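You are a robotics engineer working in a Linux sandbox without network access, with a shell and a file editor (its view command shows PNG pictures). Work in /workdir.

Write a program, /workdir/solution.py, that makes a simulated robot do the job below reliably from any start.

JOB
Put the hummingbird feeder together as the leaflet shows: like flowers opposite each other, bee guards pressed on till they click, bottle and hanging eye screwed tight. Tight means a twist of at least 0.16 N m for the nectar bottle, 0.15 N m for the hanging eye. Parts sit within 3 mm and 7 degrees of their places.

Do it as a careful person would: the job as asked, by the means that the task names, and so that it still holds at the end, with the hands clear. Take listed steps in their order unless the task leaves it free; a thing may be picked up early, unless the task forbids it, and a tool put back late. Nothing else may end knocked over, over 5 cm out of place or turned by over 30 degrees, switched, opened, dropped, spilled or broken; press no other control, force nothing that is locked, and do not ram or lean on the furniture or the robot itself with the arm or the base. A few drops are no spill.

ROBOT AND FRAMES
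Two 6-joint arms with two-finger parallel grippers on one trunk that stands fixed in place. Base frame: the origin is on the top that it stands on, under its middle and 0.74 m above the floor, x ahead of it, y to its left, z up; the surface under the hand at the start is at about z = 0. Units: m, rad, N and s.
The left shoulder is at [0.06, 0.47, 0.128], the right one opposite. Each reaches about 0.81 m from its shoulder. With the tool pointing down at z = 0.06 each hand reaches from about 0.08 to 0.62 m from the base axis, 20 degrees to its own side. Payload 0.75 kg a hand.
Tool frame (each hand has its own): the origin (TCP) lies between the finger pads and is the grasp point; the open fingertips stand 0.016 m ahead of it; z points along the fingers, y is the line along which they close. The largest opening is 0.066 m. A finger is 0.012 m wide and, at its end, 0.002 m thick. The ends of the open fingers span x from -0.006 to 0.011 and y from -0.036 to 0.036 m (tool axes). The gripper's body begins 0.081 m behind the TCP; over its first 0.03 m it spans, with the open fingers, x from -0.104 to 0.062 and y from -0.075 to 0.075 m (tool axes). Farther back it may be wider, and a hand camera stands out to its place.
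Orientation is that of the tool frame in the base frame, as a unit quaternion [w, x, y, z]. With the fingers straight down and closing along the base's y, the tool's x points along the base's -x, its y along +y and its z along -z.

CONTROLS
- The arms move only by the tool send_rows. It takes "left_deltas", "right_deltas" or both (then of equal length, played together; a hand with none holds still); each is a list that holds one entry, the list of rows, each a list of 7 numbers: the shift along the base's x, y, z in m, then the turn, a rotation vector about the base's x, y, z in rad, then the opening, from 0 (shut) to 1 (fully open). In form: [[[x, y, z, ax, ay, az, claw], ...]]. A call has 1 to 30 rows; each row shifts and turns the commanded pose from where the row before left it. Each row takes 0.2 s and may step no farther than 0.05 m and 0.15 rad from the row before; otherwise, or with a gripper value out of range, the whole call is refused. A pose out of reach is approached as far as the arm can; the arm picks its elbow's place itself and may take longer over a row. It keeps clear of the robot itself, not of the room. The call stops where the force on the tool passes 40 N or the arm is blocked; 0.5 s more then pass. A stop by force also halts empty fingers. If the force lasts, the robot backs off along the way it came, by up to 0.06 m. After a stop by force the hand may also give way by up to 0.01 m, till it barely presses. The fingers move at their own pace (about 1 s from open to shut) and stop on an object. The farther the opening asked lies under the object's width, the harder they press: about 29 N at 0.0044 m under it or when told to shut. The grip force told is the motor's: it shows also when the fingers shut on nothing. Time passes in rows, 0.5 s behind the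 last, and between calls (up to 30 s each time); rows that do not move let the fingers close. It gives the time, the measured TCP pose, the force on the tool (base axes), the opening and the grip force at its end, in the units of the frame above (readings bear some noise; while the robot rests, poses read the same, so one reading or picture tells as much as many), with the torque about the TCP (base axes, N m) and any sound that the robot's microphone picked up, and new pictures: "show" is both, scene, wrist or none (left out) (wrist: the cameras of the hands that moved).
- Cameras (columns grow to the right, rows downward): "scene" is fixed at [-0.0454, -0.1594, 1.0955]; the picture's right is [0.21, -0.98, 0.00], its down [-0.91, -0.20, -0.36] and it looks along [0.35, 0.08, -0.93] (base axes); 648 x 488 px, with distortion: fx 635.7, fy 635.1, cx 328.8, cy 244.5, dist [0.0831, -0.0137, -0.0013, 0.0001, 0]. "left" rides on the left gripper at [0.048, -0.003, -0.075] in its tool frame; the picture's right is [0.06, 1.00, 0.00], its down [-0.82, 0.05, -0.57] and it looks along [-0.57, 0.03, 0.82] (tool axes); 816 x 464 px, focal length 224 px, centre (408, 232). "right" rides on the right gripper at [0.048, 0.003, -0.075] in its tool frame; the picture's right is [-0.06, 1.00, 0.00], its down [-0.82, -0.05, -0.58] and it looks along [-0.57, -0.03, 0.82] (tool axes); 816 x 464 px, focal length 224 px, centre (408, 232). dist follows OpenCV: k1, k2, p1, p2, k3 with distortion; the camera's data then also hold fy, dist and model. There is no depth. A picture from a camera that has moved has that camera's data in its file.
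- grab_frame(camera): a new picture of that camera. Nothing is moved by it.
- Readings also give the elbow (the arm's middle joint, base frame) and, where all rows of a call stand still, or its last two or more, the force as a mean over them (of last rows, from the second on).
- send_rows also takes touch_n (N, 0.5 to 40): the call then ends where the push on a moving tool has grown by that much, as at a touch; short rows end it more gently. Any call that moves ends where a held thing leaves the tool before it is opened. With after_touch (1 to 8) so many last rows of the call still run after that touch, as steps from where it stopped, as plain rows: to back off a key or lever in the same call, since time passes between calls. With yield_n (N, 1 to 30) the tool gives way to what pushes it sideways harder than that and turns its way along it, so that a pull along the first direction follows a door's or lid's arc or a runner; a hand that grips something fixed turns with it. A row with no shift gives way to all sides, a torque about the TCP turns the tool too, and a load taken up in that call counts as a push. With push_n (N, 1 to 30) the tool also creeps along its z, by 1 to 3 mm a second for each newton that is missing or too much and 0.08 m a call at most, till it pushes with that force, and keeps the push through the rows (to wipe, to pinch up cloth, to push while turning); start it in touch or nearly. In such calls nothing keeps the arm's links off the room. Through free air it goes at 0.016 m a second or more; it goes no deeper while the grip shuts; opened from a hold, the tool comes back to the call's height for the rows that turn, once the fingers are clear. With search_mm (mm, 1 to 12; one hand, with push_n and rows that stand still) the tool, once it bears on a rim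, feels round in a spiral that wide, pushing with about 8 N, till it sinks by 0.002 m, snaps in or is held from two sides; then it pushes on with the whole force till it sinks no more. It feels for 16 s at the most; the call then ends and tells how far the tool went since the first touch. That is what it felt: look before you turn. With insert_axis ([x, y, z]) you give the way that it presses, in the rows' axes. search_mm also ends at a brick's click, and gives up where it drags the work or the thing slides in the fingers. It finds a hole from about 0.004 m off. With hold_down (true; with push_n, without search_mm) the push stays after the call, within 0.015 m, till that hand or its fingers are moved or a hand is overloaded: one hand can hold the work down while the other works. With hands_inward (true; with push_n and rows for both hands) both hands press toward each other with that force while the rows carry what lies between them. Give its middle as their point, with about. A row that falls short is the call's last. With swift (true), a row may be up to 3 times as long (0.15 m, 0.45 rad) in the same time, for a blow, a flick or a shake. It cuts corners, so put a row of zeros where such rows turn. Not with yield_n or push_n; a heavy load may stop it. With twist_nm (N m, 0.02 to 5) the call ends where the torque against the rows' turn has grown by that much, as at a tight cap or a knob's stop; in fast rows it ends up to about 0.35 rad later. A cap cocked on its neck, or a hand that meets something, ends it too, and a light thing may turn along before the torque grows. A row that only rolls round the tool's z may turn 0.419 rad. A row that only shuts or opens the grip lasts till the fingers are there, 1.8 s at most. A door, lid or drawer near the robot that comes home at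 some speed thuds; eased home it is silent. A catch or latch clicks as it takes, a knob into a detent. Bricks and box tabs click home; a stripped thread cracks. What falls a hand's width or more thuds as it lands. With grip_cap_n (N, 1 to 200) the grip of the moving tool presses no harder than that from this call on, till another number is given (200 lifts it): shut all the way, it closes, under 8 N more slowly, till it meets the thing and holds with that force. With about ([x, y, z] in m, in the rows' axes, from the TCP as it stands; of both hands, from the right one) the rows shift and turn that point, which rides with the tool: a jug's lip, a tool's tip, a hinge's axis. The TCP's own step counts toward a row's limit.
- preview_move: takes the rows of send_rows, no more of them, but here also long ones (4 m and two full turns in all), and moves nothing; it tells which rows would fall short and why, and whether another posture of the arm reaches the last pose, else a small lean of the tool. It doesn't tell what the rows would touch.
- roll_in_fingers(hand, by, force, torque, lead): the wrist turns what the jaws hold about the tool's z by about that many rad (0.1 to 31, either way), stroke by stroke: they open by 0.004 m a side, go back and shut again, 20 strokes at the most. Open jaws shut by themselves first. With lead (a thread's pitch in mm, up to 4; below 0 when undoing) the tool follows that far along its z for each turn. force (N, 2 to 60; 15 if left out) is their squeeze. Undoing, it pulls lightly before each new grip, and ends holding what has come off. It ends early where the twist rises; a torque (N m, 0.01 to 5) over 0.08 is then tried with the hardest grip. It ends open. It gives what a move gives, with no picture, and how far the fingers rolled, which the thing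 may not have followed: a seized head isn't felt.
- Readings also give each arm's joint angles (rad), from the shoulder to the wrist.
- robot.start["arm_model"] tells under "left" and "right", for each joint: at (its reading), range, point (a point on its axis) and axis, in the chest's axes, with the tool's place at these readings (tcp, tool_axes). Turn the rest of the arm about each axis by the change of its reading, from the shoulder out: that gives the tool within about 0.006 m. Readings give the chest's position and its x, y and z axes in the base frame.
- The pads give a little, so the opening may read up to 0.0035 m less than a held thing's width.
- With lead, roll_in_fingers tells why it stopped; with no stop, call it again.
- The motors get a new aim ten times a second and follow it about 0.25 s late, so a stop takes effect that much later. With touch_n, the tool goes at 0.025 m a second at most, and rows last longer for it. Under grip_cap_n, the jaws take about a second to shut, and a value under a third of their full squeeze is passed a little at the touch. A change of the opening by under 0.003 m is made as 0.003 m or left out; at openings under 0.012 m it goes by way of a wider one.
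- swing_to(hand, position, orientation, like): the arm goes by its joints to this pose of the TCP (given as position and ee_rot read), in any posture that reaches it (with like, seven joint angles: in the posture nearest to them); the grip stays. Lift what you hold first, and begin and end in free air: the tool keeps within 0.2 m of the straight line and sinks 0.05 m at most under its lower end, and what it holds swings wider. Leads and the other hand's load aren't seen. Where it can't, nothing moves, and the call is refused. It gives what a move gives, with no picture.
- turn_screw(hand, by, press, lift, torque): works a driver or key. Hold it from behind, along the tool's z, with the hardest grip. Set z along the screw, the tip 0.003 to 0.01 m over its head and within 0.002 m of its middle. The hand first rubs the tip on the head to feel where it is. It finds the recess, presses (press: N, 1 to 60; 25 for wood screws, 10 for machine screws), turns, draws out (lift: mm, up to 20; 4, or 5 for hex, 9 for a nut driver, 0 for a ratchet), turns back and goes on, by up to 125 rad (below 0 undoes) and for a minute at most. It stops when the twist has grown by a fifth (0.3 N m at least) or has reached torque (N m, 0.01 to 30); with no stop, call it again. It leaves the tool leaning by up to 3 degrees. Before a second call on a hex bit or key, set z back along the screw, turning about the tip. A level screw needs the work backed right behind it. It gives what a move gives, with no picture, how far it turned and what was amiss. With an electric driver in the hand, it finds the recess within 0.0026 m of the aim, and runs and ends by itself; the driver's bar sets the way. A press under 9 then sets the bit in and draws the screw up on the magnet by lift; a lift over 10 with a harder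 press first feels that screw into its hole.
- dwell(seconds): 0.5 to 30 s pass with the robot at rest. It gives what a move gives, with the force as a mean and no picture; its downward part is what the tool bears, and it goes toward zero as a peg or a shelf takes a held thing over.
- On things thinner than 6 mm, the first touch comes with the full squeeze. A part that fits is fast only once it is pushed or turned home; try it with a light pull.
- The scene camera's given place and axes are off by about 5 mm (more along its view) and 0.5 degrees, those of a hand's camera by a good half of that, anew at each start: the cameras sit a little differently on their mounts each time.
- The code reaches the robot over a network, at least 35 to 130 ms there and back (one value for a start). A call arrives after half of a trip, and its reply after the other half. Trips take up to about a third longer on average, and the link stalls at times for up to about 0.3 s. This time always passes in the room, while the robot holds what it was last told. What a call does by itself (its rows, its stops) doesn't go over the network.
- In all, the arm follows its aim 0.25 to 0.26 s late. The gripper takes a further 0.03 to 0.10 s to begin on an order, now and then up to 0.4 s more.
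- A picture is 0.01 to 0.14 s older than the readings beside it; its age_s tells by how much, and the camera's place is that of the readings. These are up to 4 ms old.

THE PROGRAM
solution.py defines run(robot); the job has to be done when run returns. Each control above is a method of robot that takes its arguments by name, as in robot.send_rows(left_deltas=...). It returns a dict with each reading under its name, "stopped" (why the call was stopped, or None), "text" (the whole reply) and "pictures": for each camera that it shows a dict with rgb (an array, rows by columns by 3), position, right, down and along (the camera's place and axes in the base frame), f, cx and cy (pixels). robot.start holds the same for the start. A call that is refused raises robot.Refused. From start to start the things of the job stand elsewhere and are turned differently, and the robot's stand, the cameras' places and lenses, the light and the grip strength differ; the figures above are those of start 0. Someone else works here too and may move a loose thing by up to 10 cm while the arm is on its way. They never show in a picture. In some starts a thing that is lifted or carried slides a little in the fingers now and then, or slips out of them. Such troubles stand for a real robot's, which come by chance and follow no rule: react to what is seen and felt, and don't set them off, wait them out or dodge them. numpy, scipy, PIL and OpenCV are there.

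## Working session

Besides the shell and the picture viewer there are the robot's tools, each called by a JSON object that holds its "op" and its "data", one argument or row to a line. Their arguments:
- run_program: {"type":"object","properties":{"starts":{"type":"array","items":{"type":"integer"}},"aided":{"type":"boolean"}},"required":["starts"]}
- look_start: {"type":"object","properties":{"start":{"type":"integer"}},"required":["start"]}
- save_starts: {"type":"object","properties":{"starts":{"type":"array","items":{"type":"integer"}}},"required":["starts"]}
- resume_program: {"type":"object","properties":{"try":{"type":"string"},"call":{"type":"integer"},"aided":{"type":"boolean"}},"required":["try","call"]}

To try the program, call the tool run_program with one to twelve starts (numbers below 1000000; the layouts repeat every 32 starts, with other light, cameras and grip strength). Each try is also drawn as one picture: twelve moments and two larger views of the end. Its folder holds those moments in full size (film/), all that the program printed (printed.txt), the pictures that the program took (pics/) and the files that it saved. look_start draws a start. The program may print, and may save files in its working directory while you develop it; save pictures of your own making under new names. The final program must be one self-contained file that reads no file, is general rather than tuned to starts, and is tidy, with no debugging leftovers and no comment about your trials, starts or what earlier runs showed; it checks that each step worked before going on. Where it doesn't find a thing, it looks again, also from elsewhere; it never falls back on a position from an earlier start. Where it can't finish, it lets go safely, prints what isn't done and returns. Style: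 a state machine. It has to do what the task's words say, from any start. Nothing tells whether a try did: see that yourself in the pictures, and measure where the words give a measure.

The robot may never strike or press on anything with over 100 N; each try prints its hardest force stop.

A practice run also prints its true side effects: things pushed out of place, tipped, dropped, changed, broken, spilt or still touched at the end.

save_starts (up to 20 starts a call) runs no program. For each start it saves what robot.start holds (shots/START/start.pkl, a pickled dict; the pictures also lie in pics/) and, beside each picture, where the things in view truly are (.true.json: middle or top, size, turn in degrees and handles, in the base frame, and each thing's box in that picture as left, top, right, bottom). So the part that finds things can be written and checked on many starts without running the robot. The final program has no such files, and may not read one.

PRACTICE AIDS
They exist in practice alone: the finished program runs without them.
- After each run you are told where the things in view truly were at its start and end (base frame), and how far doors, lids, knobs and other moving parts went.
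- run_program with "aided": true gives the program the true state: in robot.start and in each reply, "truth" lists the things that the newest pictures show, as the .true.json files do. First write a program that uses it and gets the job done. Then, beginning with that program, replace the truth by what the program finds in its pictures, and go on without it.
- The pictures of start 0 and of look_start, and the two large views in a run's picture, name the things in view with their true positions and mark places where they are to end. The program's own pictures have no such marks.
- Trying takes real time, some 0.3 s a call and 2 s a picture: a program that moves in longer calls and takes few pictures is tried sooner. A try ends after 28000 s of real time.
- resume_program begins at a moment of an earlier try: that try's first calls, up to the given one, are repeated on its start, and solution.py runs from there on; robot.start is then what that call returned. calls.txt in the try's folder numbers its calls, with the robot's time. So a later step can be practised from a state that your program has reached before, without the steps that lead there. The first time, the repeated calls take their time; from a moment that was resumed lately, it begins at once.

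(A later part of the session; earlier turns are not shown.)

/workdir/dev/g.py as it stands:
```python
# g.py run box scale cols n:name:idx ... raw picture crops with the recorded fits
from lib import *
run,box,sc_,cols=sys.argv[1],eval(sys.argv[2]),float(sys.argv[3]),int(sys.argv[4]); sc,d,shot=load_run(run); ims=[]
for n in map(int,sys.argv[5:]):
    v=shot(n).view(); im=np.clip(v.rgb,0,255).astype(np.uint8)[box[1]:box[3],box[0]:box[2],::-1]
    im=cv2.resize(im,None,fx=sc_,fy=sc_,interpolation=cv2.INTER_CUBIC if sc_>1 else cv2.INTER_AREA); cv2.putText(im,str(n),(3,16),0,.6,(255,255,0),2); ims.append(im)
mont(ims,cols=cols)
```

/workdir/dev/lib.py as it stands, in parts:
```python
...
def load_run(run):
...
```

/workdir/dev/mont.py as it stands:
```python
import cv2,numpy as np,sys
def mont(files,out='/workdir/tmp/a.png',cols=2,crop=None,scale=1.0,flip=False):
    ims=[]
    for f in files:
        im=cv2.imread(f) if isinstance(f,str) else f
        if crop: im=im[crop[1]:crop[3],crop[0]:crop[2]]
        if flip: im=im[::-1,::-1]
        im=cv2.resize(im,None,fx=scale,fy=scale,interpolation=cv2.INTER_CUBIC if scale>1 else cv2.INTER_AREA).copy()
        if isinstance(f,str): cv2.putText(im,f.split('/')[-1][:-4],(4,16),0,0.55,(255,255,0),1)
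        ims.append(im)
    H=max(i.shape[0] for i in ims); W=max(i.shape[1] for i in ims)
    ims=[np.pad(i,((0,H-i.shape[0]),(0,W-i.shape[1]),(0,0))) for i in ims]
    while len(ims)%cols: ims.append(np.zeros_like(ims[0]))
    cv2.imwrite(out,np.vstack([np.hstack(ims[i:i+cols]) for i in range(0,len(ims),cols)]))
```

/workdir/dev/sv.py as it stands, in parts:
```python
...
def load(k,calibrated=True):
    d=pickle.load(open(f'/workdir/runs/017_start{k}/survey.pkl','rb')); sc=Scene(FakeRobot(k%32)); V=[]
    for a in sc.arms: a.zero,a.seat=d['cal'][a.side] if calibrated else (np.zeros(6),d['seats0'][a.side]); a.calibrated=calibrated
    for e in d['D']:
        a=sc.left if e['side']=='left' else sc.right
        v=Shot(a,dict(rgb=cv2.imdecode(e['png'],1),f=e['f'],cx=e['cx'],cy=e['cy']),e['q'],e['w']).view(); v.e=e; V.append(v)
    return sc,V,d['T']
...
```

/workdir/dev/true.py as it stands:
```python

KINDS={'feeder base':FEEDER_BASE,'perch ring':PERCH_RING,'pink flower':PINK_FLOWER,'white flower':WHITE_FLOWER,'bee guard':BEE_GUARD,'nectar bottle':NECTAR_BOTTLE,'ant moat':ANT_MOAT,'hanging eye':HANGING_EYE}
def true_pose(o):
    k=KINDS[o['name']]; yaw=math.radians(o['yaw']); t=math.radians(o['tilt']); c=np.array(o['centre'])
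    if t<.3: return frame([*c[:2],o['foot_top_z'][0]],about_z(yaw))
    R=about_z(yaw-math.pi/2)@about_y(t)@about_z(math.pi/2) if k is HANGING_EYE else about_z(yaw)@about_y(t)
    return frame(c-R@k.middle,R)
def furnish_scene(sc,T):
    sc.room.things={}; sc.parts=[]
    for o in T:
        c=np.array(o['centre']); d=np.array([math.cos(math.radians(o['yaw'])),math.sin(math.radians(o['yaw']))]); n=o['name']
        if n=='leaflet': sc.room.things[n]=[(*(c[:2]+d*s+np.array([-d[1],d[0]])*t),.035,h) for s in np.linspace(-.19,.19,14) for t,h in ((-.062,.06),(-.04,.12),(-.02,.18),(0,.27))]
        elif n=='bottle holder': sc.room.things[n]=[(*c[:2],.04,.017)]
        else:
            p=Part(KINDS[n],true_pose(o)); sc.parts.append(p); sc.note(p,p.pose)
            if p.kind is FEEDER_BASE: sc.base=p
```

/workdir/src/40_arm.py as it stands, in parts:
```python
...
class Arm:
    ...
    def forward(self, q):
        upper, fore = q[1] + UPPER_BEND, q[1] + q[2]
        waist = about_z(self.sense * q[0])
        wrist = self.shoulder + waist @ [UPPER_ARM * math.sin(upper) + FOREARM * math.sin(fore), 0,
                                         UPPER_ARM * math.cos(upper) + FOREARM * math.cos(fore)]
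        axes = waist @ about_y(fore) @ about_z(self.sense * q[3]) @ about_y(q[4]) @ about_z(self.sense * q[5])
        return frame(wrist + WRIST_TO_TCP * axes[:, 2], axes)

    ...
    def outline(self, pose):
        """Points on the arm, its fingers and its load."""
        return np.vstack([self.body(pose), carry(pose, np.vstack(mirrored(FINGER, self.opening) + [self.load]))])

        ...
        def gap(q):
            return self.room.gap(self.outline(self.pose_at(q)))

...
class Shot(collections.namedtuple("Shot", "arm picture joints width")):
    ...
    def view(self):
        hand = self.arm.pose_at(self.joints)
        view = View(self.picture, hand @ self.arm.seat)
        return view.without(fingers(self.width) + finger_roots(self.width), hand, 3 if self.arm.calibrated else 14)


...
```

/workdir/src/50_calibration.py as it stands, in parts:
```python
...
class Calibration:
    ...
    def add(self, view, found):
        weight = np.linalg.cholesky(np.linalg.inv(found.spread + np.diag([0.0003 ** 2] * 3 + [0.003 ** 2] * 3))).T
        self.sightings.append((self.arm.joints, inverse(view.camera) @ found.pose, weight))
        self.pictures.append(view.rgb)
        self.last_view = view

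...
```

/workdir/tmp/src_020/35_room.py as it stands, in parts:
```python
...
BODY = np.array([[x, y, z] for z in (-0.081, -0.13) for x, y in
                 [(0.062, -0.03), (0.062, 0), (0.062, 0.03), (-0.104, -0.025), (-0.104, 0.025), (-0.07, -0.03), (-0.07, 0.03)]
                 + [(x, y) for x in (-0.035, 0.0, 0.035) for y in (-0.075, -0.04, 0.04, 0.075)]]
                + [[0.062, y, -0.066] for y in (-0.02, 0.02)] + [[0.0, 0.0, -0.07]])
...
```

View /workdir/tmp/a.png

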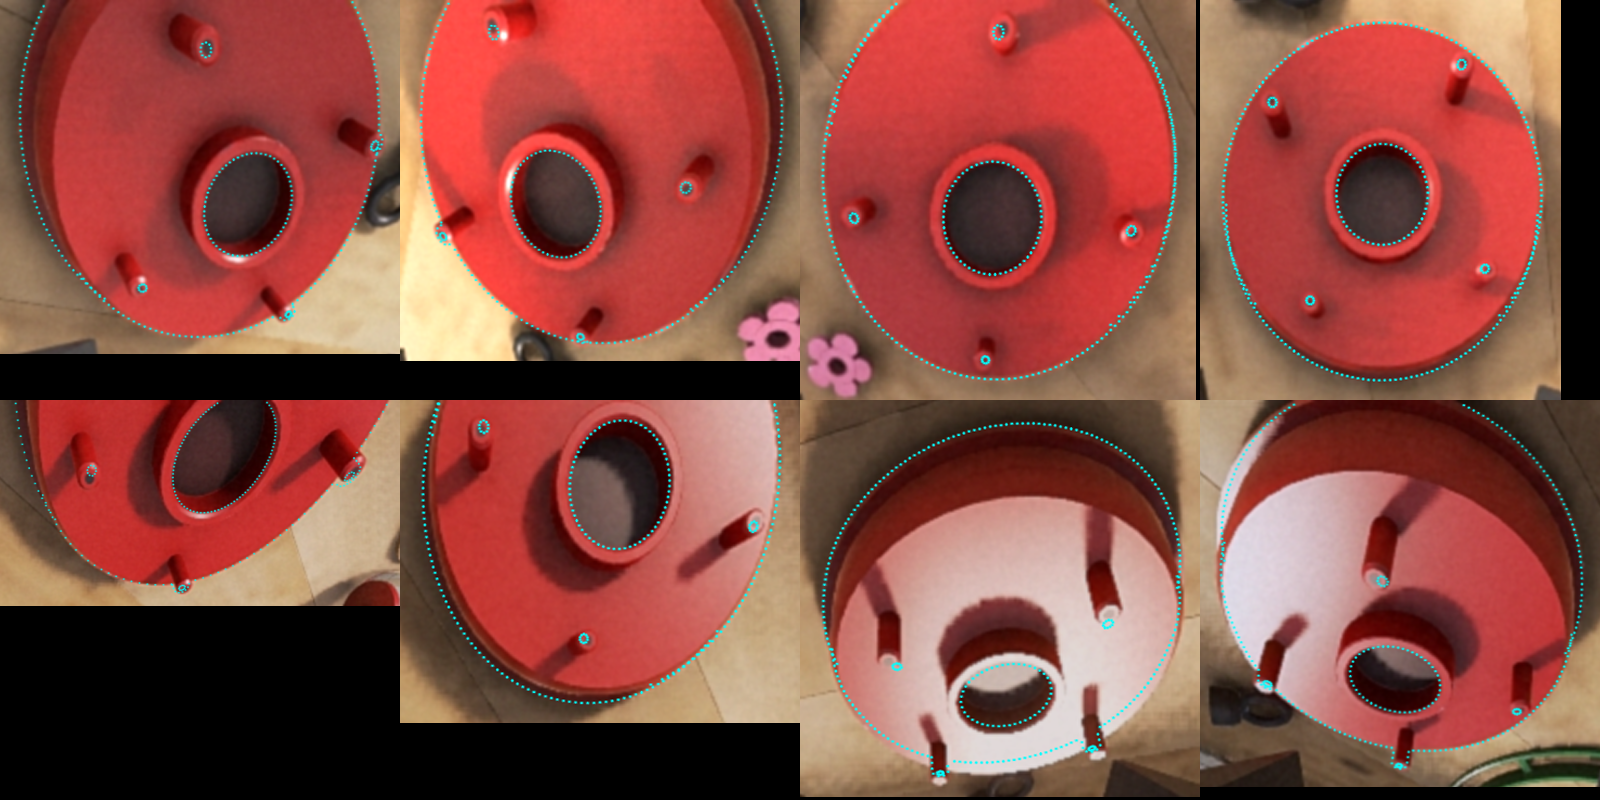

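```bash
cd /workdir; grep -v "settled\|   down" runs/024_start9/log.txt | cut -c1-200 | sed -n 4,42p; echo; grep -v "fit \|bear\|settled\|   down" runs/024_start4/log.txt | cut -c1-200 | sed -n 4,60p
```

```text
#65 survey bas(225 -21) per(320 244) bot(435 -122 lying) ant(446 -293) pin(188 -208) pin(275 -403) whi(231 -292) whi(578 -259) bee(357 -19) bee(375 -392) bee(464 86) bee(229 -362) han(356 45 lying)
#65 TAKE perch ring left score 4.0 [320.6 244.9] -> [225.5 -21.3  29.5] tilts 0 0
#67      fit green 0.80/970 [-1.1 -1.3  2.4] [ 0.2  0.1 -0.1]
#67      fit green 0.81/972 [-0.  -0.   0.1] [ 0.1  0.1 -0. ]
#67   seen [319.5 243.6] T(312 245 z0 yaw-77 tilt0)
#69      fit green 0.74/936 [0.2 0.8 3. ] [ 0.5 -0.3 -0.1]
#69      fit green 0.73/933 [-0.1 -0.  -0. ] [ 0.1 -0.  -0.1]
#69   seen [319.6 244.4] T(312 245 z0 yaw-77 tilt0)
#75      fit green 0.73/598 [-1.  -0.1  2.1] [ 1.1  0.2 -0.3]
#75   held [-0.2 -1.  -3.1] w 0.0034 26.7 T(311 247 z22 yaw-77 tilt1)
#77      fit green 0.70/602 [ 0.1  0.  -0.3] [ 0.4 -0.3 -0. ]
#77      fit base 0.85/216 [-2.3  2.3  0.5] [-0.5 -0.  -0.2]
#81      fit green 0.68/601 [ 0.2 -0.  -0.2] [0.3 0.  0.1]
#81      fit base 0.84/204 [-0.2 -0.2 -0.1] [-0.6 -0.1 -0.1]
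#83   let go [222.6 -17.7  26.4] [-0.9  5.   1.4]
#87      fit base 0.13/239 [ 0.1  1.  -1.3] [ 0.1 -0.1 -6.5]
#87      fit green 0.46/489 [-3.   3.4 13.2] [ 4.2  1.  -0.4]
#89      fit base 0.13/252 [-0.5 -2.2  1.6] [ 0.  -0.  -0.9]
#89      fit green 0.24/551 [-0.7  1.2  1.2] [-5.2  7.8 -0.6]
#89 TROUBLE the perch ring does not sit on its place
#105    ! heard: thud
#119 survey bas(122 94) bot(435 -123 lying) ant(445 -293) pin(188 -207) pin(275 -402) whi(231 -291) whi(580 -258) bee(358 -18) bee(374 -393) bee(229 -362) han(356 45 lying)
#128 survey bas(123 99) bot(435 -123 lying) ant(447 -293) pin(188 -207) pin(275 -402) whi(231 -291) whi(579 -258) bee(356 -20) bee(374 -393) bee(229 -362) bee(464 86) han(356 45 lying)
#131      fit base 0.68/275 [-1.   0.3  2.9] [0.1 0.8 0.1]
#132      fit base 0.67/275 [ 0.  -0.3  2.9] [0.1 0.8 0.2]
#132      fit green 0.30/649 [ 0.6 -0.   1.1] [0.4 0.9 0.4]
#132 TROUBLE the right arm cannot reach [0.126 0.1   0.125]
#161 survey bas(121 96) bot(437 -123 lying) ant(446 -293) pin(275 -402) pin(188 -208) whi(231 -292) whi(577 -259) bee(358 -19) bee(230 -361) bee(374 -392) bee(465 87) han(356 45 lying)
#163      fit base 0.71/289 [-0.   3.1  2.6] [ 0.1  0.7 -1.1]
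#164      fit base 0.69/290 [-0.  -0.   2.6] [0.1 0.7 0. ]
#164      fit green 0.30/679 [0.4 0.1 0.6] [ 0.5 -0.  -1. ]
#164 TROUBLE the right arm cannot reach [0.125 0.1   0.125]
#193 survey bas(121 96) bot(436 -122 lying) ant(446 -293) pin(188 -208) pin(275 -403) whi(231 -292) whi(578 -258) bee(358 -17) bee(375 -392) bee(229 -362) bee(465 87) han(356 45 lying)
#195      fit base 0.71/292 [0.2 3.2 3.1] [ 0.1  0.7 -0.8]
#196      fit base 0.67/291 [-0.  -0.3  3.3] [ 0.1  0.7 -0.3]
#196      fit green 0.30/666 [0.5 0.1 0.7] [ 0.7  0.3 -0.4]
#196 TROUBLE the right arm cannot reach [0.125 0.1   0.125]
#225 survey bas(124 97) bot(435 -123 lying) ant(446 -293) pin(188 -208) pin(275 -402) whi(231 -292) whi(582 -256) bee(375 -392) bee(359 -17) bee(229 -362) bee(465 87) han(355 43 lying)
#227      fit base 0.68/287 [-2.1  2.3  3.5] [0.1 0.7 0.1]

#67   seen [236.3 302.3] T(238 302 z0 yaw68 tilt0)
#69   seen [236.6 301.9] T(238 302 z0 yaw68 tilt0)
#74   held [-0.7 -0.5 -0.9] w 0.0032 33.6 T(238 299 z27 yaw68 tilt0)
#76 TROUBLE the base is not where it was
#80    ! stopped in row 1 (left hand): the held thing left the tool; the commanded pose is now the measured one
#80 TROUBLE the left arm was stopped: stopped in row 1 (left hand): the held thing left the tool; the commanded pose is now the measured one
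#111 survey bas(251 82) per(238 301) bot(90 -217 lying) ant(351 -301) pin(398 105) pin(606 -302) whi(368 -50) whi(191 -175) bee(345 -122) bee(429 -110) bee(335 -361) bee(235 -357) han(281 -196 lying)
#111 TAKE perch ring left score 4.0 [238.4 301.6] -> [251.4  82.9  29.5] tilts 0 0
#114   seen [238.6 302. ] T(240 301 z0 yaw68 tilt0)
#116   seen [238.2 301.5] T(240 301 z0 yaw68 tilt0)
#121   held [-0.9 -0.5 -1.8] w 0.0032 32.7 T(242 298 z25 yaw68 tilt1)
#127   let go [254.4  84.1  29.6] [ 1.5 -2.2  4.9]
#131   ON perch ring T(259 81 z12 yaw-107 tilt0) T(260 81 z0 yaw73 tilt0)
#131 TAKE white flower right score 4.2 [ 192.  -175.4] -> [ 185. -225.   -0.] tilts 0 0
#134   seen [ 191.9 -175.3] T(196 -173 z0 yaw-153 tilt0)
#136   seen [ 191.3 -174.5] T(196 -173 z0 yaw-153 tilt0)
#141   held [-0.3  0.8 -1.3] w 0.0342 23.2 T(196 -172 z22 yaw-153 tilt0)
#144   let go [ 184.4 -225.     0. ] [2.7 2.4 5.6]
#147   seen [ 184.8 -226. ] T(188 -224 z0 yaw-153 tilt0)
#147 TAKE base left score 1.9 [255.   83.7] -> [200. -45.   0.] tilts 0 0
#150   seen [255.5  80.8] T(260 81 z0 yaw73 tilt0)
#152   seen [255.   80.2] T(260 81 z0 yaw73 tilt0)
#157   held [-0.7  0.5 -1.9] w 0.0483 33.0 T(260 82 z13 yaw73 tilt1)
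#158    ! stopped in row 5 (left hand): the held thing left the tool; the commanded pose is now the measured one
#158 TROUBLE the left arm was stopped: stopped in row 5 (left hand): the held thing left the tool; the commanded pose is now the measured one
#188 survey bas(255 80) bot(90 -217 lying) ant(351 -302) pin(398 104) pin(606 -302) whi(369 -49) whi(186 -226) bee(345 -122) bee(430 -110) bee(335 -360) bee(233 -356) han(282 -196 lying)
#188 TAKE base left score 1.9 [255.9  80.8] -> [200. -45.   0.] tilts 0 0
#191   seen [253.8  82.7] T(259 83 z0 yaw73 tilt0)
#193   seen [253.6  82.1] T(259 83 z0 yaw73 tilt0)
#199   held [ 0.2  0.4 -2.3] w 0.0483 33.0 T(257 85 z12 yaw73 tilt1)
#205   let go [200.7 -46.    1.4] [ 1.  -1.5 14.7]
#208   seen [200.8 -48.9] T(208 -49 z0 yaw73 tilt0)
#208 TAKE white flower right score 4.8 [ 186.2 -226.1] -> [247.1 -25.2  55. ] tilts 0 0
#211   seen [ 185.  -225.8] T(188 -224 z0 yaw-153 tilt0)
#213   seen [ 184.6 -225.4] T(188 -224 z0 yaw-153 tilt0)
#219   held [-2.2  0.8  0.8] w 0.0342 22.7 T(188 -225 z22 yaw-153 tilt0)
#232     slipped False [0. 0. 0.] 0
#247     slipped False [0. 0. 0.] 0
#247   in [-0.7  0.3 -7.1] [3.1 3.7 6.3]
#248   let go [249.5 -23.6  37.9] [1.7 3.  6.2]
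#251   ON white flower T(254 -21 z34 yaw81 tilt0) T(207 -48 z0 yaw74 tilt0)
#251 TAKE white flower right score 4.7 [369.4 -50. ] -> [158.7 -75.7  55. ] tilts 0 0
#253   seen [370.  -49.5] T(376 -49 z0 yaw-47 tilt0)
#255   seen [369.8 -49.5] T(376 -49 z0 yaw-47 tilt0)
#261   held [-0.1  1.   0.6] w 0.0342 22.4 T(374 -50 z14 yaw-47 tilt1)
#268     slipped False [0. 0. 0.] 0
#268   in [-0.   0.6 -7.9] [0.7 3.  5.1]
#269   let go [155.7 -75.   35.7] [1.4 3.  6.2]
#272   ON white flower T(161 -73 z34 yaw-29 tilt0) T(207 -48 z0 yaw73 tilt0)
#272 TAKE pink flower right score 4.2 [ 606.8 -302.4] -> [176.3  -5.   55. ] tilts 0 0
#275   seen [ 615.1 -303.2] T(620 -304 z0 yaw-9 tilt0)
#277   seen [ 615.5 -303.4] T(620 -304 z0 yaw-9 tilt0)
#286   held [-1.7 -0.7 -1. ] w 0.0341 22.7 T(614 -304 z16 yaw-9 tilt1)
#297     slipped False [0. 0. 0.] 0
#297   in [-0.4 -0.7 -8.6] [-0.7 -4.4  1.9]
#299   let go [177.2  -3.1  36.7] [-0.6 -5.7  2.1]
#302   ON pink flower T(182 -1 z34 yaw-151 tilt0) T(207 -48 z0 yaw73 tilt0)
```

```bash
cd /workdir; grep -A3 -E "^#(8[2-9]|9[0-3]|10[3-6]) " runs/024_start9/texts.txt | cut -c1-200 | head -24; cd dev; python3 g.py 024_start9 150,0,680,400 0.75 4 77 81 87 89 $(python3 - <<'E'
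import pickle
d=pickle.load(open('/workdir/runs/024_start9/rec.pkl','rb')); print(*[n for n in sorted(d['SHOTS']) if 92<n<133][:2],*[n for n in sorted(d['SHOTS']) if 125<n<133][-2:])
E
); python3 - <<'E'
import pickle
d=pickle.load(open('/workdir/runs/024_start9/rec.pkl','rb'))
for n in sorted(d['SHOTS']):
    if 76<n<135:
        T=d['SHOTS'][n]['truth'] or []
        print(n,d['SHOTS'][n]['side'],[(o['name'][:5],[round(c*1000) for c in o['centre']],o['tilt']) for o in T if o['name'] in('feeder base','perch ring')])
E
```

```text
#82 send_rows {'left_deltas': 8} [0.2054, 0.0602, 0.0547] [0.5, -2.5, 4.8] [0.44, 0.09, 0.04] 0.0034 26.7 []
#83 send_rows {'left_deltas': 7} [0.2044, 0.0616, 0.0418] [-0.9, 5.0, 1.4] [-0.03, 0.05, 0.01] 0.0034 27.0 []
#84 send_rows {'left_deltas': 1} [0.2039, 0.0614, 0.0414] [-3.4, 8.6, 1.8] [-0.16, -0.14, -0.01] 0.0122 0.0 []
#85 send_rows {'left_deltas': 5} [0.2031, 0.0661, 0.0406] [4.9, -14.9, 0.7] [0.34, 0.17, 0.0] 0.0125 0.0 []
#86 send_rows {'left_deltas': 3} [0.2027, 0.0671, 0.0542] [-0.6, -0.9, -9.6] [-0.26, -0.11, 0.04] 0.0123 0.1 []
#87 grab_frame {'camera': 'left'} [0.2027, 0.0671, 0.0542] [-0.6, -0.9, -9.6] [-0.26, -0.11, 0.04] 0.0123 0.1 []
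#88 send_rows {'left_deltas': 3} [0.2031, 0.0677, 0.0665] [-0.2, -1.9, -9.6] [-0.22, -0.17, 0.0] 0.0123 0.1 []
#89 grab_frame {'camera': 'left'} [0.2031, 0.0677, 0.0665] [-0.2, -1.9, -9.6] [-0.22, -0.17, 0.0] 0.0123 0.1 []
#90 send_rows {'left_deltas': 1} [0.2034, 0.0671, 0.0693] [1.6, -2.4, -7.9] [-0.09, -0.09, 0.0] 0.0188 0.0 []
#91 send_rows {'left_deltas': 7} [0.2051, 0.0679, 0.1172] [-0.1, -3.1, -10.6] [-0.21, -0.03, 0.03] 0.0188 0.0 []
#92 send_rows {'left_deltas': 22} [0.2449, 0.4272, 0.252] [9.4, -3.3, 3.2] [-0.35, -0.36, -0.09] 0.0188 0.1 []
#93 send_rows {'right_deltas': 1} [0.2442, -0.4315, 0.2533] [0.3, 0.2, 0.4] [-0.01, -0.02, -0.01] 0.0659 0.1 []
#94 send_rows {'right_deltas': 1} [0.2529, -0.4245, 0.2526] [-7.5, -3.9, -7.9] [0.02, 0.31, -0.02] 0.0659 0.1 []
#95 send_rows {'left_deltas': 8} [0.2515, 0.4305, 0.2176] [-0.8, -0.7, 2.4] [-0.02, -0.01, 0.03] 0.0188 0.2 []
#96 grab_frame {'camera': 'left'} [0.2515, 0.4305, 0.2176] [-0.8, -0.7, 2.4] [-0.02, -0.01, 0.03] 0.0188 0.2 []
--
#103 send_rows {'left_deltas': 6} [0.2052, 0.0525, 0.2103] [3.1, -10.0, -2.3] [-0.28, -0.01, 0.02] 0.0189 0.1 []
#104 grab_frame {'camera': 'left'} [0.2052, 0.0525, 0.2103] [3.1, -10.0, -2.3] [-0.28, -0.01, 0.02] 0.0189 0.1 []
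#105 send_rows {'left_deltas': 18} [0.1694, 0.2333, 0.2227] [3.5, -9.2, 5.3] [0.37, 0.07, 0.02] 0.0655 0.0 ['heard: thud']
#106 grab_frame {'camera': 'left'} [0.1694, 0.2333, 0.2227] [3.5, -9.2, 5.3] [0.37, 0.07, 0.02] 0.0655 0.0 []
#107 send_rows {'left_deltas': 23} [0.2456, 0.4264, 0.2508] [8.6, -2.5, 3.0] [-0.11, -0.39, -0.03] 0.0655 0.0 []
#108 send_rows {'right_deltas': 8} [0.2481, -0.4213, 0.2195] [9.3, 0.9, 6.1] [-0.01, 0.29, 0.04] 0.0659 0.0 []
#109 grab_frame {'camera': 'right'} [0.2481, -0.4213, 0.2195] [9.3, 0.9, 6.1] [-0.01, 0.29, 0.04] 0.0659 0.0 []
77 left [('feede', [214, -17, 28], 0), ('perch', [217, -18, 66], 2)]
81 left [('feede', [214, -17, 28], 0), ('perch', [215, -17, 50], 2)]
87 left [('feede', [210, -15, 34], 6), ('perch', [210, -14, 35], 6)]
89 left [('feede', [209, -14, 44], 8), ('perch', [209, -13, 45], 8)]
96 left [('feede', [179, 468, 194], 8), ('perch', [179, 467, 195], 7)]
98 left [('feede', [399, 427, 194], 7), ('perch', [399, 426, 195], 7)]
100 left [('feede', [220, 344, 193], 8), ('perch', [220, 343, 194], 8)]
102 left [('feede', [412, 219, 193], 8), ('perch', [411, 218, 195], 8)]
104 left [('feede', [261, 104, 187], 9), ('perch', [260, 104, 188], 8)]
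106 left [('feede', [113, 99, 28], 0), ('perch', [107, 98, 28], 13)]
109 right [('feede', [113, 99, 28], 0), ('perch', [107, 98, 28], 13)]
111 right [('feede', [113, 99, 28], 0), ('perch', [107, 98, 28], 13)]
113 right [('feede', [113, 99, 28], 0), ('perch', [107, 98, 28], 13)]
115 right [('feede', [113, 99, 28], 0), ('perch', [107, 98, 28], 13)]
117 right [('feede', [113, 99, 28], 0), ('perch', [107, 98, 28], 13)]
119 right [('feede', [113, 99, 28], 0), ('perch', [107, 98, 28], 13)]
121 right [('feede', [113, 99, 28], 0), ('perch', [107, 98, 28], 13)]
123 right [('feede', [113, 99, 28], 0), ('perch', [107, 98, 28], 13)]
125 right [('feede', [113, 99, 28], 0), ('perch', [107, 98, 28], 13)]
128 left [('feede', [113, 99, 28], 0), ('perch', [107, 98, 28], 13)]
131 right [('feede', [113, 99, 28], 0), ('perch', [107, 98, 28], 13)]
132 right [('feede', [113, 99, 28], 0), ('perch', [107, 98, 28], 13)]
```

View /workdir/tmp/a.png

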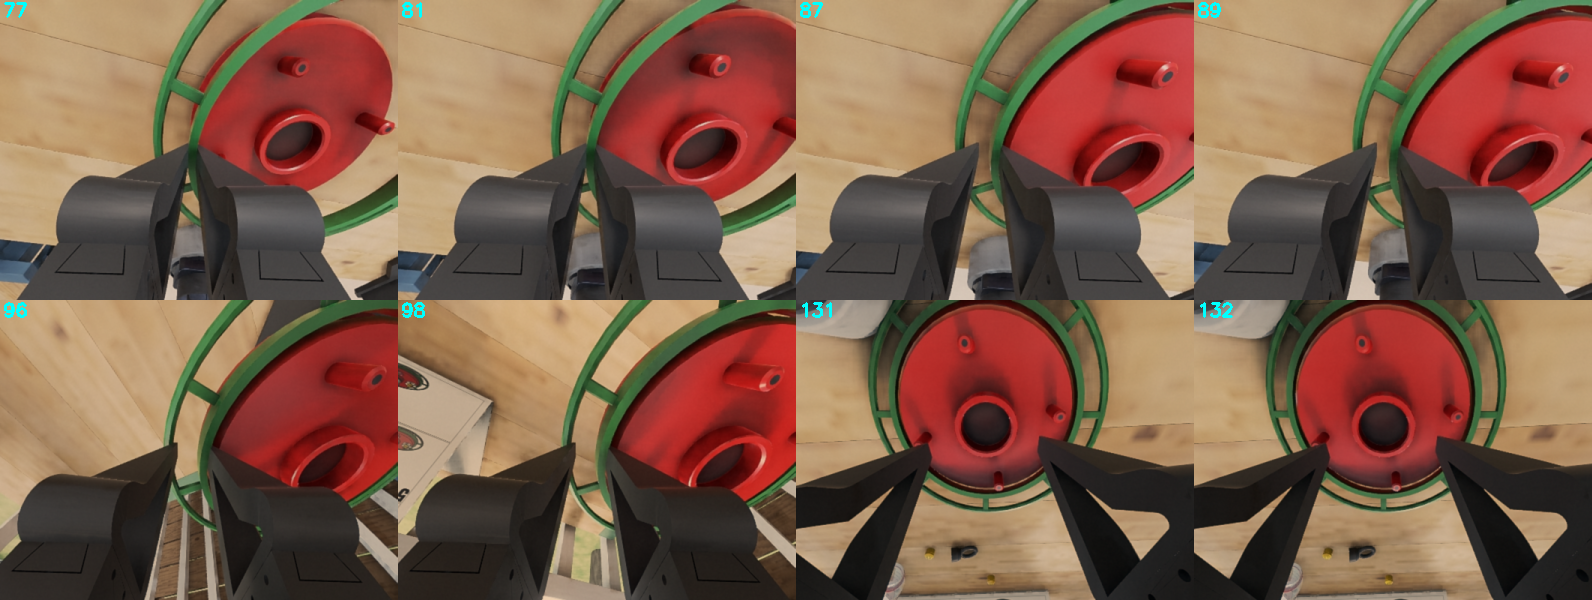

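```bash
cd /workdir; for s in 4 14 5 8; do echo "== $s"; grep -v "bear\|settled" runs/024_start$s/log.txt | cut -c1-150 | awk '/TROUBLE/ && !/held thing|base is not/{for(i=NR-5;i<NR;i++)print L[i]; print} {L[NR]=$0}' ; done; for s in 11 12; do echo "== $s"; grep -v "fit " runs/024_start$s/log.txt | cut -c1-190 | grep -B4 -A3 "force"; done
```

```text
== 4
#322   let go [228.1 -96.5  35. ] [2.8 1.5 6.3]
#325      fit base 0.87/202 [ 0.4 -0.2  0.9] [ 0.2  0.1 -0. ]
#325      fit pink 0.29/110 [-0.   0.3  1.4] [-0.5 -0.  -0.1]
#327      fit base 0.86/222 [0.1 0.  1.5] [0.2 0.2 0.1]
#327      fit pink 0.32/94 [-0.   0.2  1.5] [-0.4 -0.1  0.7]
#327 TROUBLE the pink flower does not sit on its place
#635      fit black 0.11/92 [0.9 1.9 2.1] [ 0.2 -0.   0.1]
#635      fit black 0.00/29 [0. 0. 0.] [0. 0. 0.]
#635   held [-7.3 -0.2 -0.3] w 0.0058 33.2 T(287 -211 z24 yaw71 tilt0)
#637      fit black 0.60/45 [ 3.   1.8 -2.5] [ 0.6 -0.5 -0.8]
#637      fit stud 0.73/11 [-3.2  2.3  0. ] [-0. -0.  0.]
#637 TROUBLE the bottle's stud is not where it was
== 14
#475      fit black 0.08/168 [ 0.6 -0.9  0. ] [ 0.6  0.2 -0.3]
#475      fit black 0.25/144 [ 0.3  0.2 -2.6] [-0.2 -0.5  0.1]
#476     down 1 [ -2.3   3.6 -18.7] short 0.1 3.3
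#476   let go [212.  -58.6   1. ] [ 0.1 -6.3  3.3]
#479      fit black 0.23/157 [ 2.4  1.2 -1.3] [-0.  -0.   1.5]
#479 TROUBLE the hanging eye is not where it was
#520      fit black 0.16/94 [0.1 1.3 0.6] [-0.2  0.1  0.2]
#520      fit black 0.00/11 [0. 0. 0.] [0. 0. 0.]
#520   held [-13.   -0.3  -0.9] w 0.0035 33.7 T(205 -61 z18 yaw103 tilt21)
#522      fit black 0.79/47 [ 0.3 -0.1 -1.5] [-0.1  0.7 -0.4]
#522      fit stud 0.00/0 [0. 0. 0.] [0. 0. 0.]
#522 TROUBLE the bottle's stud is not where it was
== 5
#491 TAKE hanging eye left score 1.5 [452.7  44.9] -> [ 305.  -158.4    3.3] tilts 19 69
#494      fit black 0.78/132 [-0.5 -0.2 -1.5] [-0.1  0.1  0.3]
#494   seen [452.2  44.7] T(450 47 z-9 yaw139 tilt104)
#496      fit black 0.84/160 [-0.6  0.8 -3.3] [-0.1  0.1 -0.1]
#496   seen [451.6  45.4] T(450 47 z-9 yaw139 tilt104)
#503 TROUBLE the fingers do not hold the hanging eye rightly
== 8
#145      fit pink 0.72/95 [0.3 0.9 0.5] [ 0.  -0.   0.4]
#145   seen [ 352.9 -286.6] T(347 -288 z0 yaw-69 tilt0)
#147      fit pink 0.00/124 [0. 0. 0.] [0. 0. 0.]
#147      fit pink 0.00/124 [0. 0. 0.] [0. 0. 0.]
#147      fit pink 0.00/120 [0. 0. 0.] [0. 0. 0.]
#147 TROUBLE the pink flower is not where it was
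== 11
#592     bear 21 [192.  -43.9 207.2] roll 0.14 lag 0.013 [-1.4 -2.6 19.5] 0.26 0.004
#593     bear 21 [192.  -44.  207.1] roll 0.15 lag 0.021 [ 1.8  7.2 29.2] 0.28 0.004
#594     bear 21 [192.  -44.  207.1] roll 0.16 lag 0.023 [-0.1 -3.3 21.1] 0.33 0.004
#595     bear 21 [192.1 -44.1 207.1] roll 0.16 lag 0.027 [ 2.6  7.8 28.7] 0.41 0.004
#596    ! stopped in row 1 (right hand): the force on the tool passed its limit at 40 N (the readings are from after the stop); the commanded pose is now the measured one
#596     bear 25 [192.3 -44.3 207.6] roll 0.17 lag -0.005 [-1.9 -6.2  0.3] 0.01 0.004
#597     bear 25 [192.3 -44.3 207.2] roll 0.17 lag 0.008 [ 3.3 11.  27.8] 0.09 0.004
#598     bear 25 [192.3 -44.4 207.2] roll 0.17 lag 0.019 [ 3.3  9.2 26.4] 0.24 0.004
== 12
#517     bear 21 [213.2 -80.3 204.1] roll 0.97 lag 0.022 [-0.3 -1.4 24.8] 0.32 0.0032
#518     bear 21 [213.2 -80.3 204.1] roll 0.98 lag 0.023 [ 0.4 -2.5 23.8] 0.36 0.0032
#519     bear 21 [213.2 -80.3 204.1] roll 0.99 lag 0.023 [ 0.2 -2.8 24.2] 0.32 0.0032
#520     bear 21 [213.2 -80.4 204.1] roll 1.00 lag 0.025 [ 0.3 -1.9 24.6] 0.35 0.0032
#521    ! stopped in row 1 (right hand): the force on the tool passed its limit at 40 N (the readings are from after the stop); the commanded pose is now the measured one
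#521     bear 25 [213.  -80.2 204.2] roll 1.00 lag 0.000 [2.1 7.  6.7] 0.0 0.0032
#522     bear 25 [213.1 -80.3 204.1] roll 1.00 lag 0.013 [ 2.3  7.4 26.9] 0.2 0.0032
#523     bear 25 [213.1 -80.4 204.1] roll 1.00 lag 0.023 [ 4.8 10.  31.1] 0.34 0.0032
```

```bash
cd /workdir; for s in 4 14 5; do echo "== $s"; grep -v "bear\|fit \|settled" runs/024_start$s/log.txt | cut -c1-150 | sed -n '/TAKE hanging eye/,$p' | grep -v "survey" | tail -32 | head -28; done; cd dev; python3 - <<'E'
from lib import *
ims=[]
for run,ns,box,s in (('024_start4',[325,327],(250,60,570,330),1.25),('024_start4',[635,637],(250,60,570,330),1.25),('024_start14',[475,479,520,522],(250,60,570,330),1.25)):
    sc,d,shot=load_run(run)
    for n in ns:
        v=shot(n).view(); im=np.clip(v.rgb,0,255).astype(np.uint8)[box[1]:box[3],box[0]:box[2],::-1]
        im=cv2.resize(im,None,fx=s,fy=s,interpolation=cv2.INTER_CUBIC); cv2.putText(im,run[9:]+' '+str(n),(3,16),0,.6,(255,255,0),2); ims.append(im)
mont(ims,cols=4)
E
```

```text
== 4
#609 TAKE hanging eye right score 3.6 [ 280.9 -196.4] -> [ 286.7 -209.4    1.8] tilts 49 47
#612   seen [ 282.6 -194.6] T(286 -195 z-9 yaw-51 tilt104)
#614   seen [ 283.9 -194.1] T(286 -195 z-9 yaw-51 tilt104)
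#619   held [ 4.   0.7 -1.1] w 0.0326 22.0 T(287 -195 z16 yaw-49 tilt104)
#623     down 1 [ -1.1   0.7 -19.4] short -1.0 6.2
#623   let go [ 287.  -209.3    0.8] [-1.1  3.4  6.2]
#626   seen [ 283.3 -211.5] T(289 -209 z0 yaw74 tilt0)
#626 TAKE hanging eye right score 4.9 [ 283.3 -211.5] -> [201.5 -51.1 175. ] tilts 0 0
#628   seen [ 284.  -211.7] T(289 -209 z0 yaw74 tilt0)
#630   seen [ 284.1 -212.1] T(289 -209 z0 yaw74 tilt0)
#635   held [-7.3 -0.2 -0.3] w 0.0058 33.2 T(287 -211 z24 yaw71 tilt0)
#637 TROUBLE the bottle's stud is not where it was
#641     down 1 [  0.2  -2.7 -22.2] short 0.2 5.8
#641   let go [ 284.3 -211.7    0.2] [2.5 3.2 5.8]
#673 TAKE hanging eye right score 4.9 [ 282.2 -214.9] -> [198.3 -48.4 175. ] tilts 0 0
#675   seen [ 281.9 -214.9] T(287 -213 z0 yaw71 tilt0)
#677   seen [ 281.3 -216. ] T(287 -213 z0 yaw71 tilt0)
#683   held [ 0.   0.1 -0.5] w 0.003 33.0 T(286 -214 z26 yaw67 tilt5)
#687     down 1 [-0.   0.1 -7.9] short -1.8 12.9
#688     slipped False [-2.   0.7  0.5] 2
#688   in [-1.  -1.5 -5.4] [ 5.4 14.6 12.9]
#751    ! stopped in row 3 (right hand): the torque grew by the amount asked; the commanded pose is now the measured one
#786    ! stopped in row 3 (right hand): the torque grew by the amount asked; the commanded pose is now the measured one
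#821    ! stopped in row 2 (right hand): the torque grew by the amount asked; the commanded pose is now the measured one
#840   let go [200.7 -49.4 163.2] [-2.8 -6.1 -1.9]
#843   ON hanging eye T(200 -52 z166 yaw54 tilt0) T(200 -52 z0 yaw-145 tilt0)
#848 end 89.00341445
== 14
#457   held [ 2.4 -0.2 -1.3] w 0.0326 22.5 T(451 -48 z4 yaw159 tilt104)
#460     down 1 [  0.8  -1.6 -22.1] short 0.8 5.0
#460   let go [240.1 -55.6  15.3] [2.1 4.  5. ]
#463   seen [216.6 -59.5] T(211 -60 z-9 yaw-80 tilt104)
#463 TAKE hanging eye right score 4.6 [216.6 -59.5] -> [213.3 -60.3   1. ] tilts 40 61
#465   seen [217.5 -58.9] T(211 -60 z-9 yaw-80 tilt104)
#467   seen [218.9 -59.2] T(211 -60 z-9 yaw-80 tilt104)
#473   held [-4.2  0.5  4. ] w 0.0326 23.0 T(211 -57 z15 yaw-83 tilt103)
#476     down 1 [ -2.3   3.6 -18.7] short 0.1 3.3
#476   let go [212.  -58.6   1. ] [ 0.1 -6.3  3.3]
#479 TROUBLE the hanging eye is not where it was
#509 TAKE hanging eye right score 5.0 [209.3 -58.8] -> [ 287.9 -226.2  175. ] tilts 0 0
#511   seen [209.5 -57.4] T(203 -59 z0 yaw106 tilt0)
#513   seen [210.2 -60.4] T(203 -59 z0 yaw106 tilt0)
#515   seen [210.3 -59.9] T(203 -59 z0 yaw106 tilt0)
#520   held [-13.   -0.3  -0.9] w 0.0035 33.7 T(205 -61 z18 yaw103 tilt21)
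#522 TROUBLE the bottle's stud is not where it was
#526     down 1 [ -3.   -3.9 -22.7] short -1.9 4.7
#526   let go [209.  -62.   -1.7] [2.4 5.2 4.7]
#558 TAKE hanging eye right score 5.1 [207.6 -66.8] -> [ 289.1 -226.7  175. ] tilts 0 0
#560   seen [207.9 -67.2] T(201 -67 z0 yaw98 tilt0)
#562   seen [207.9 -69.6] T(201 -67 z0 yaw98 tilt0)
#564   seen [207.9 -68.6] T(201 -67 z0 yaw98 tilt0)
#569   held [-0.8  0.  -1.2] w 0.0058 33.4 T(201 -69 z22 yaw97 tilt0)
#575     down 2 [ 0.4  0.2 -7.6] short -0.1 -0.3
#576     slipped False [0. 0. 0.] 0
#576   in [ 0.2 -0.3 -3.1] [ 0.8 -1.2 -0.3]
#627    ! stopped in row 17 (right hand): the torque grew by the amount asked; the commanded pose is now the measured one
== 5
#491 TAKE hanging eye left score 1.5 [452.7  44.9] -> [ 305.  -158.4    3.3] tilts 19 69
#494   seen [452.2  44.7] T(450 47 z-9 yaw139 tilt104)
#496   seen [451.6  45.4] T(450 47 z-9 yaw139 tilt104)
#503 TROUBLE the fingers do not hold the hanging eye rightly
#533 TAKE hanging eye left score 2.2 [450.8  45.5] -> [ 305.  -128.4    3.3] tilts 19 69
#536   seen [450.6  46. ] T(449 47 z-10 yaw140 tilt104)
#538   seen [450.6  46.7] T(449 47 z-10 yaw140 tilt104)
#544   held [-1.2 -0.9  1.3] w 0.0327 22.8 T(443 52 z-1 yaw142 tilt103)
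#549     down 2 [ -3.9   4.  -23.7] short -1.6 6.1
#549   let go [ 305.2 -127.     1.7] [-1.2  2.   6.1]
#552   seen [ 305.4 -125.8] T(305 -119 z0 yaw0 tilt0)
#552 TAKE hanging eye right score 5.0 [ 305.4 -125.8] -> [ 466.4 -399.5  175. ] tilts 0 0
#556   seen [ 306.5 -120. ] T(305 -119 z0 yaw0 tilt0)
#558   seen [ 305.2 -120.5] T(305 -119 z0 yaw0 tilt0)
#565   held [-1.8 -0.1  2.6] w 0.0042 33.1 T(302 -121 z16 yaw-1 tilt4)
#574     down 4 [ 0.8 -1.  -5.9] short 1.1 10.8
#575     slipped False [0. 0. 0.] 0
#575   in [ 0.8 -0.3 -1.9] [ 6.4  1.5 10.8]
#632    ! stopped in row 5 (right hand): the torque grew by the amount asked; the commanded pose is now the measured one
#667    ! stopped in row 3 (right hand): the torque grew by the amount asked; the commanded pose is now the measured one
#695   let go [ 463.2 -403.   164.1] [-8.7 -0.9 -2.1]
#698   ON hanging eye T(462 -398 z166 yaw158 tilt0) T(462 -398 z0 yaw-120 tilt0)
#703 end 48.76895305
```

View /workdir/tmp/a.png

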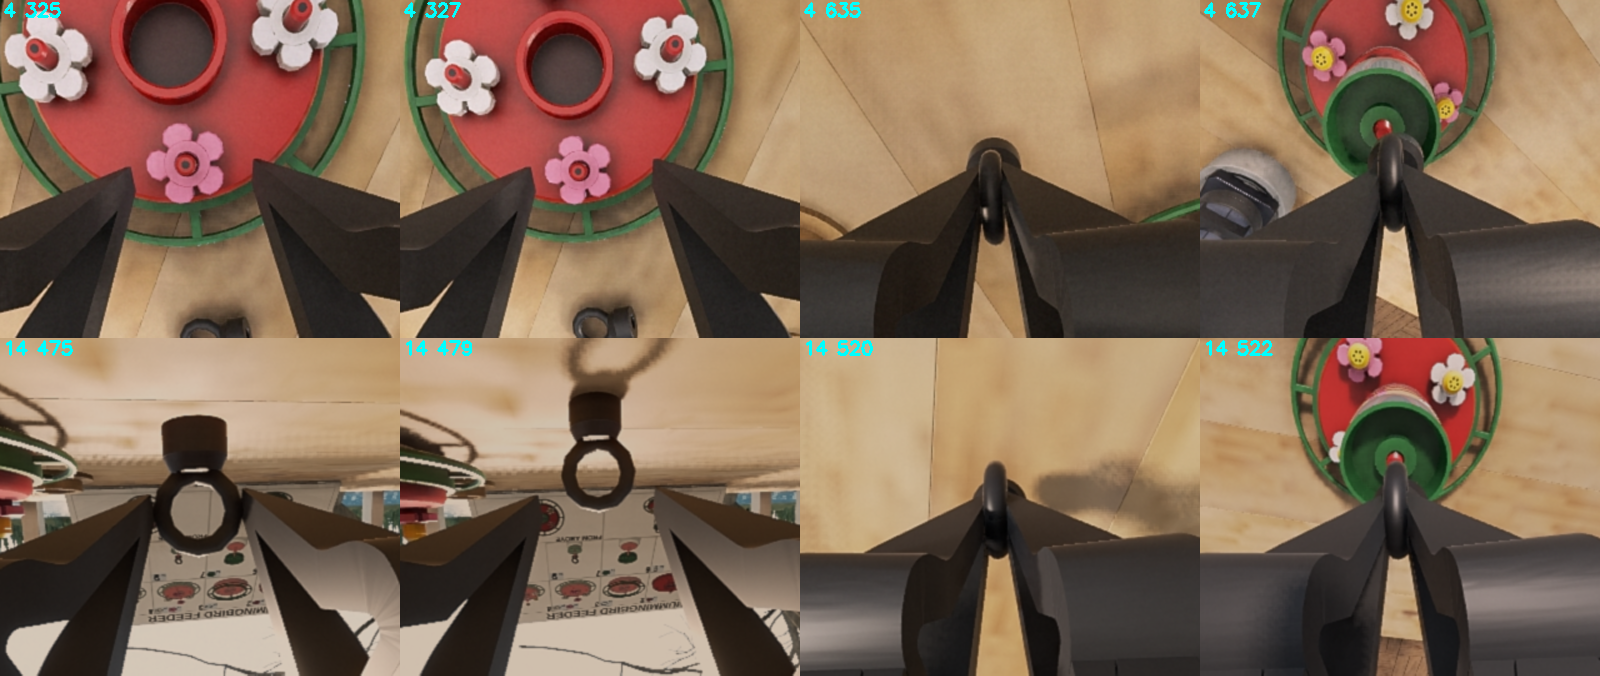

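```bash
cd /workdir/dev; export OMP_NUM_THREADS=1; python3 - <<'E'
from lib import *
import re
sc,d,shot=load_run('024_start1'); a=sc.right; a.zero=a.zero*0
R={r['n']:r for r in d['REC']}
for n in (432,471,508,545,583,621,659):
    q=R[n]['q']; P=a.forward(q); a.opening=.066
    pts=a.outline(P); k=np.argmin(np.hypot(*(pts[:,:2]-a.shoulder[:2]).T))
    print(n,q.round(2),P[:3,3],'z',P[:3,2].round(2),'x',P[:3,0].round(2),'gap %.3f'%sc.room.gap(pts,['table']),k,len(BODY),(pts[k]-a.shoulder).round(3))
# closest successful poses in all runs
best=[]
for f in glob.glob('/workdir/runs/02[2-4]_*/rec.pkl'):
    for r in pickle.load(open(f,'rb'))['REC']:
        if r['adrift']: continue
        a=sc.left if r['side']=='left' else sc.right; P=a.forward(r['q']); pts=a.outline(P)
        best.append((sc.room.gap(pts,['table']) if np.hypot(*(P[:2,3]-a.shoulder[:2]))<.3 else 1,f.split('/')[-2],r['n'],r['q'].round(2)))
best.sort(key=lambda b:b[0]); seen=set()
for b in best:
    if (b[1],b[2]//15) not in seen and len(seen)<14: seen.add((b[1],b[2]//15)); print(b)
E
python3 g.py 024_start1 0,0,816,464 0.6 2 430 469 506 543 2>&1 | tail -1; grep -E "^#(42[7-9]|43[0-2]) " ../runs/024_start1/texts.txt | cut -c1-120
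```

```text
432 [ 1.59 -0.43  2.59 -0.34  1.22  2.27] [ 0.1186 -0.3301  0.0741] z [ 0.31 -0.19 -0.93] x [-0.81  0.46 -0.37] gap 0.003 57 41 [ 0.035 -0.015  0.218]
471 [ 1.63 -0.36  2.61 -0.33  1.15  2.34] [ 0.1105 -0.3252  0.0569] z [ 0.31 -0.19 -0.93] x [-0.8   0.47 -0.37] gap 0.005 63 41 [-0.035 -0.004  0.218]
508 [ 1.29 -0.55  2.61 -0.21  1.14 -1.24] [ 0.1373 -0.3354  0.0795] z [ 0.17 -0.09 -0.98] x [ 0.85 -0.49  0.19] gap 0.006 56 41 [ 0.031 -0.017  0.195]
545 [ 1.14 -0.56  2.62 -0.13  1.08 -1.43] [ 0.1452 -0.3361  0.0753] z [ 0.1  -0.04 -0.99] x [ 0.87 -0.48  0.11] gap 0.007 62 41 [-0.036  0.004  0.194]
583 [ 1.65 -0.37  2.6  -0.33  1.16  2.34] [ 0.1086 -0.3246  0.0593] z [ 0.31 -0.19 -0.93] x [-0.81  0.46 -0.36] gap 0.005 57 41 [ 0.035 -0.001  0.218]
621 [ 1.57 -0.43  2.59 -0.33  1.21  2.25] [ 0.1208 -0.3303  0.073 ] z [ 0.31 -0.19 -0.93] x [-0.81  0.47 -0.36] gap 0.003 63 41 [-0.035 -0.016  0.218]
659 [ 1.58 -0.43  2.59 -0.33  1.2   2.26] [ 0.1199 -0.3299  0.0719] z [ 0.31 -0.19 -0.93] x [-0.81  0.47 -0.36] gap 0.003 63 41 [-0.035 -0.016  0.218]
(-0.000148683696730198, '024_start1', 654, array([ 1.71, -0.53,  2.47, -0.29,  1.43,  2.25]))
(0.0027148586415540743, '024_start1', 503, array([ 1.37, -0.64,  2.48, -0.18,  1.34, -1.25]))
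(0.002874735633344644, '024_start1', 436, array([ 1.58, -0.43,  2.59, -0.34,  1.22,  2.25]))
(0.0029254885415329474, '024_start1', 663, array([ 1.58, -0.43,  2.59, -0.33,  1.2 ,  2.26]))
(0.0030310871338219553, '024_start1', 431, array([ 1.6 , -0.44,  2.58, -0.33,  1.24,  2.27]))
(0.0032046699429657405, '024_start1', 625, array([ 1.57, -0.43,  2.59, -0.33,  1.21,  2.26]))
(0.0038633993869658934, '024_start12', 411, array([ 1.35, -0.46,  2.77,  0.01,  0.84, -0.  ]))
(0.0047085697762837, '024_start1', 587, array([ 1.65, -0.37,  2.6 , -0.33,  1.16,  2.34]))
(0.004795909597927209, '024_start1', 469, array([ 1.67, -0.39,  2.57, -0.31,  1.21,  2.34]))
(0.0050173802061626305, '024_start1', 513, array([ 1.36, -0.63,  2.47, -0.18,  1.35, -1.23]))
(0.006010197458544864, '024_start1', 582, array([ 1.67, -0.4 ,  2.57, -0.31,  1.21,  2.33]))
(0.0066600436926592815, '024_start1', 540, array([ 1.21, -0.66,  2.48, -0.1 ,  1.32, -1.39]))
(0.019949159438902866, '024_start2', 617, array([ 1.01, -0.44,  2.7 ,  0.04,  0.9 , -0.1 ]))
(0.023419375693609232, '024_start4', 611, array([ 1.19, -0.34,  2.79, -1.8 ,  0.4 ,  2.26]))
KeyError: 469
#427 send_rows {'right_deltas': 9} [0.0941, -0.3226, 0.1231] [0.1, 10.4, -0.8] [0.35, 0.17, 0.07] 0.0661 0.1 []
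#428 grab_frame {'camera': 'right'} [0.0941, -0.3226, 0.1231] [0.1, 10.4, -0.8] [0.35, 0.17, 0.07] 0.0661 0.1 []
#429 send_rows {'right_deltas': 7} [0.1114, -0.3251, 0.0864] [-1.5, -0.7, 6.0] [-0.28, 0.06, -0.09] 0.0661 0.1 []
#430 grab_frame {'camera': 'right'} [0.1114, -0.3251, 0.0864] [-1.5, -0.7, 6.0] [-0.28, 0.06, -0.09] 0.0661 0.1 []
#431 send_rows {'right_deltas': 8} [0.1176, -0.3294, 0.0779] [1.3, -0.6, 7.8] [-0.32, 0.01, -0.14] 0.0661 0.1 []
#432 send_rows {'right_deltas': 14} [0.1186, -0.3301, 0.0741] [-1.9, -0.4, 8.3] [-0.37, -0.01, -0.14] 0.0661 0.1 ["right
```

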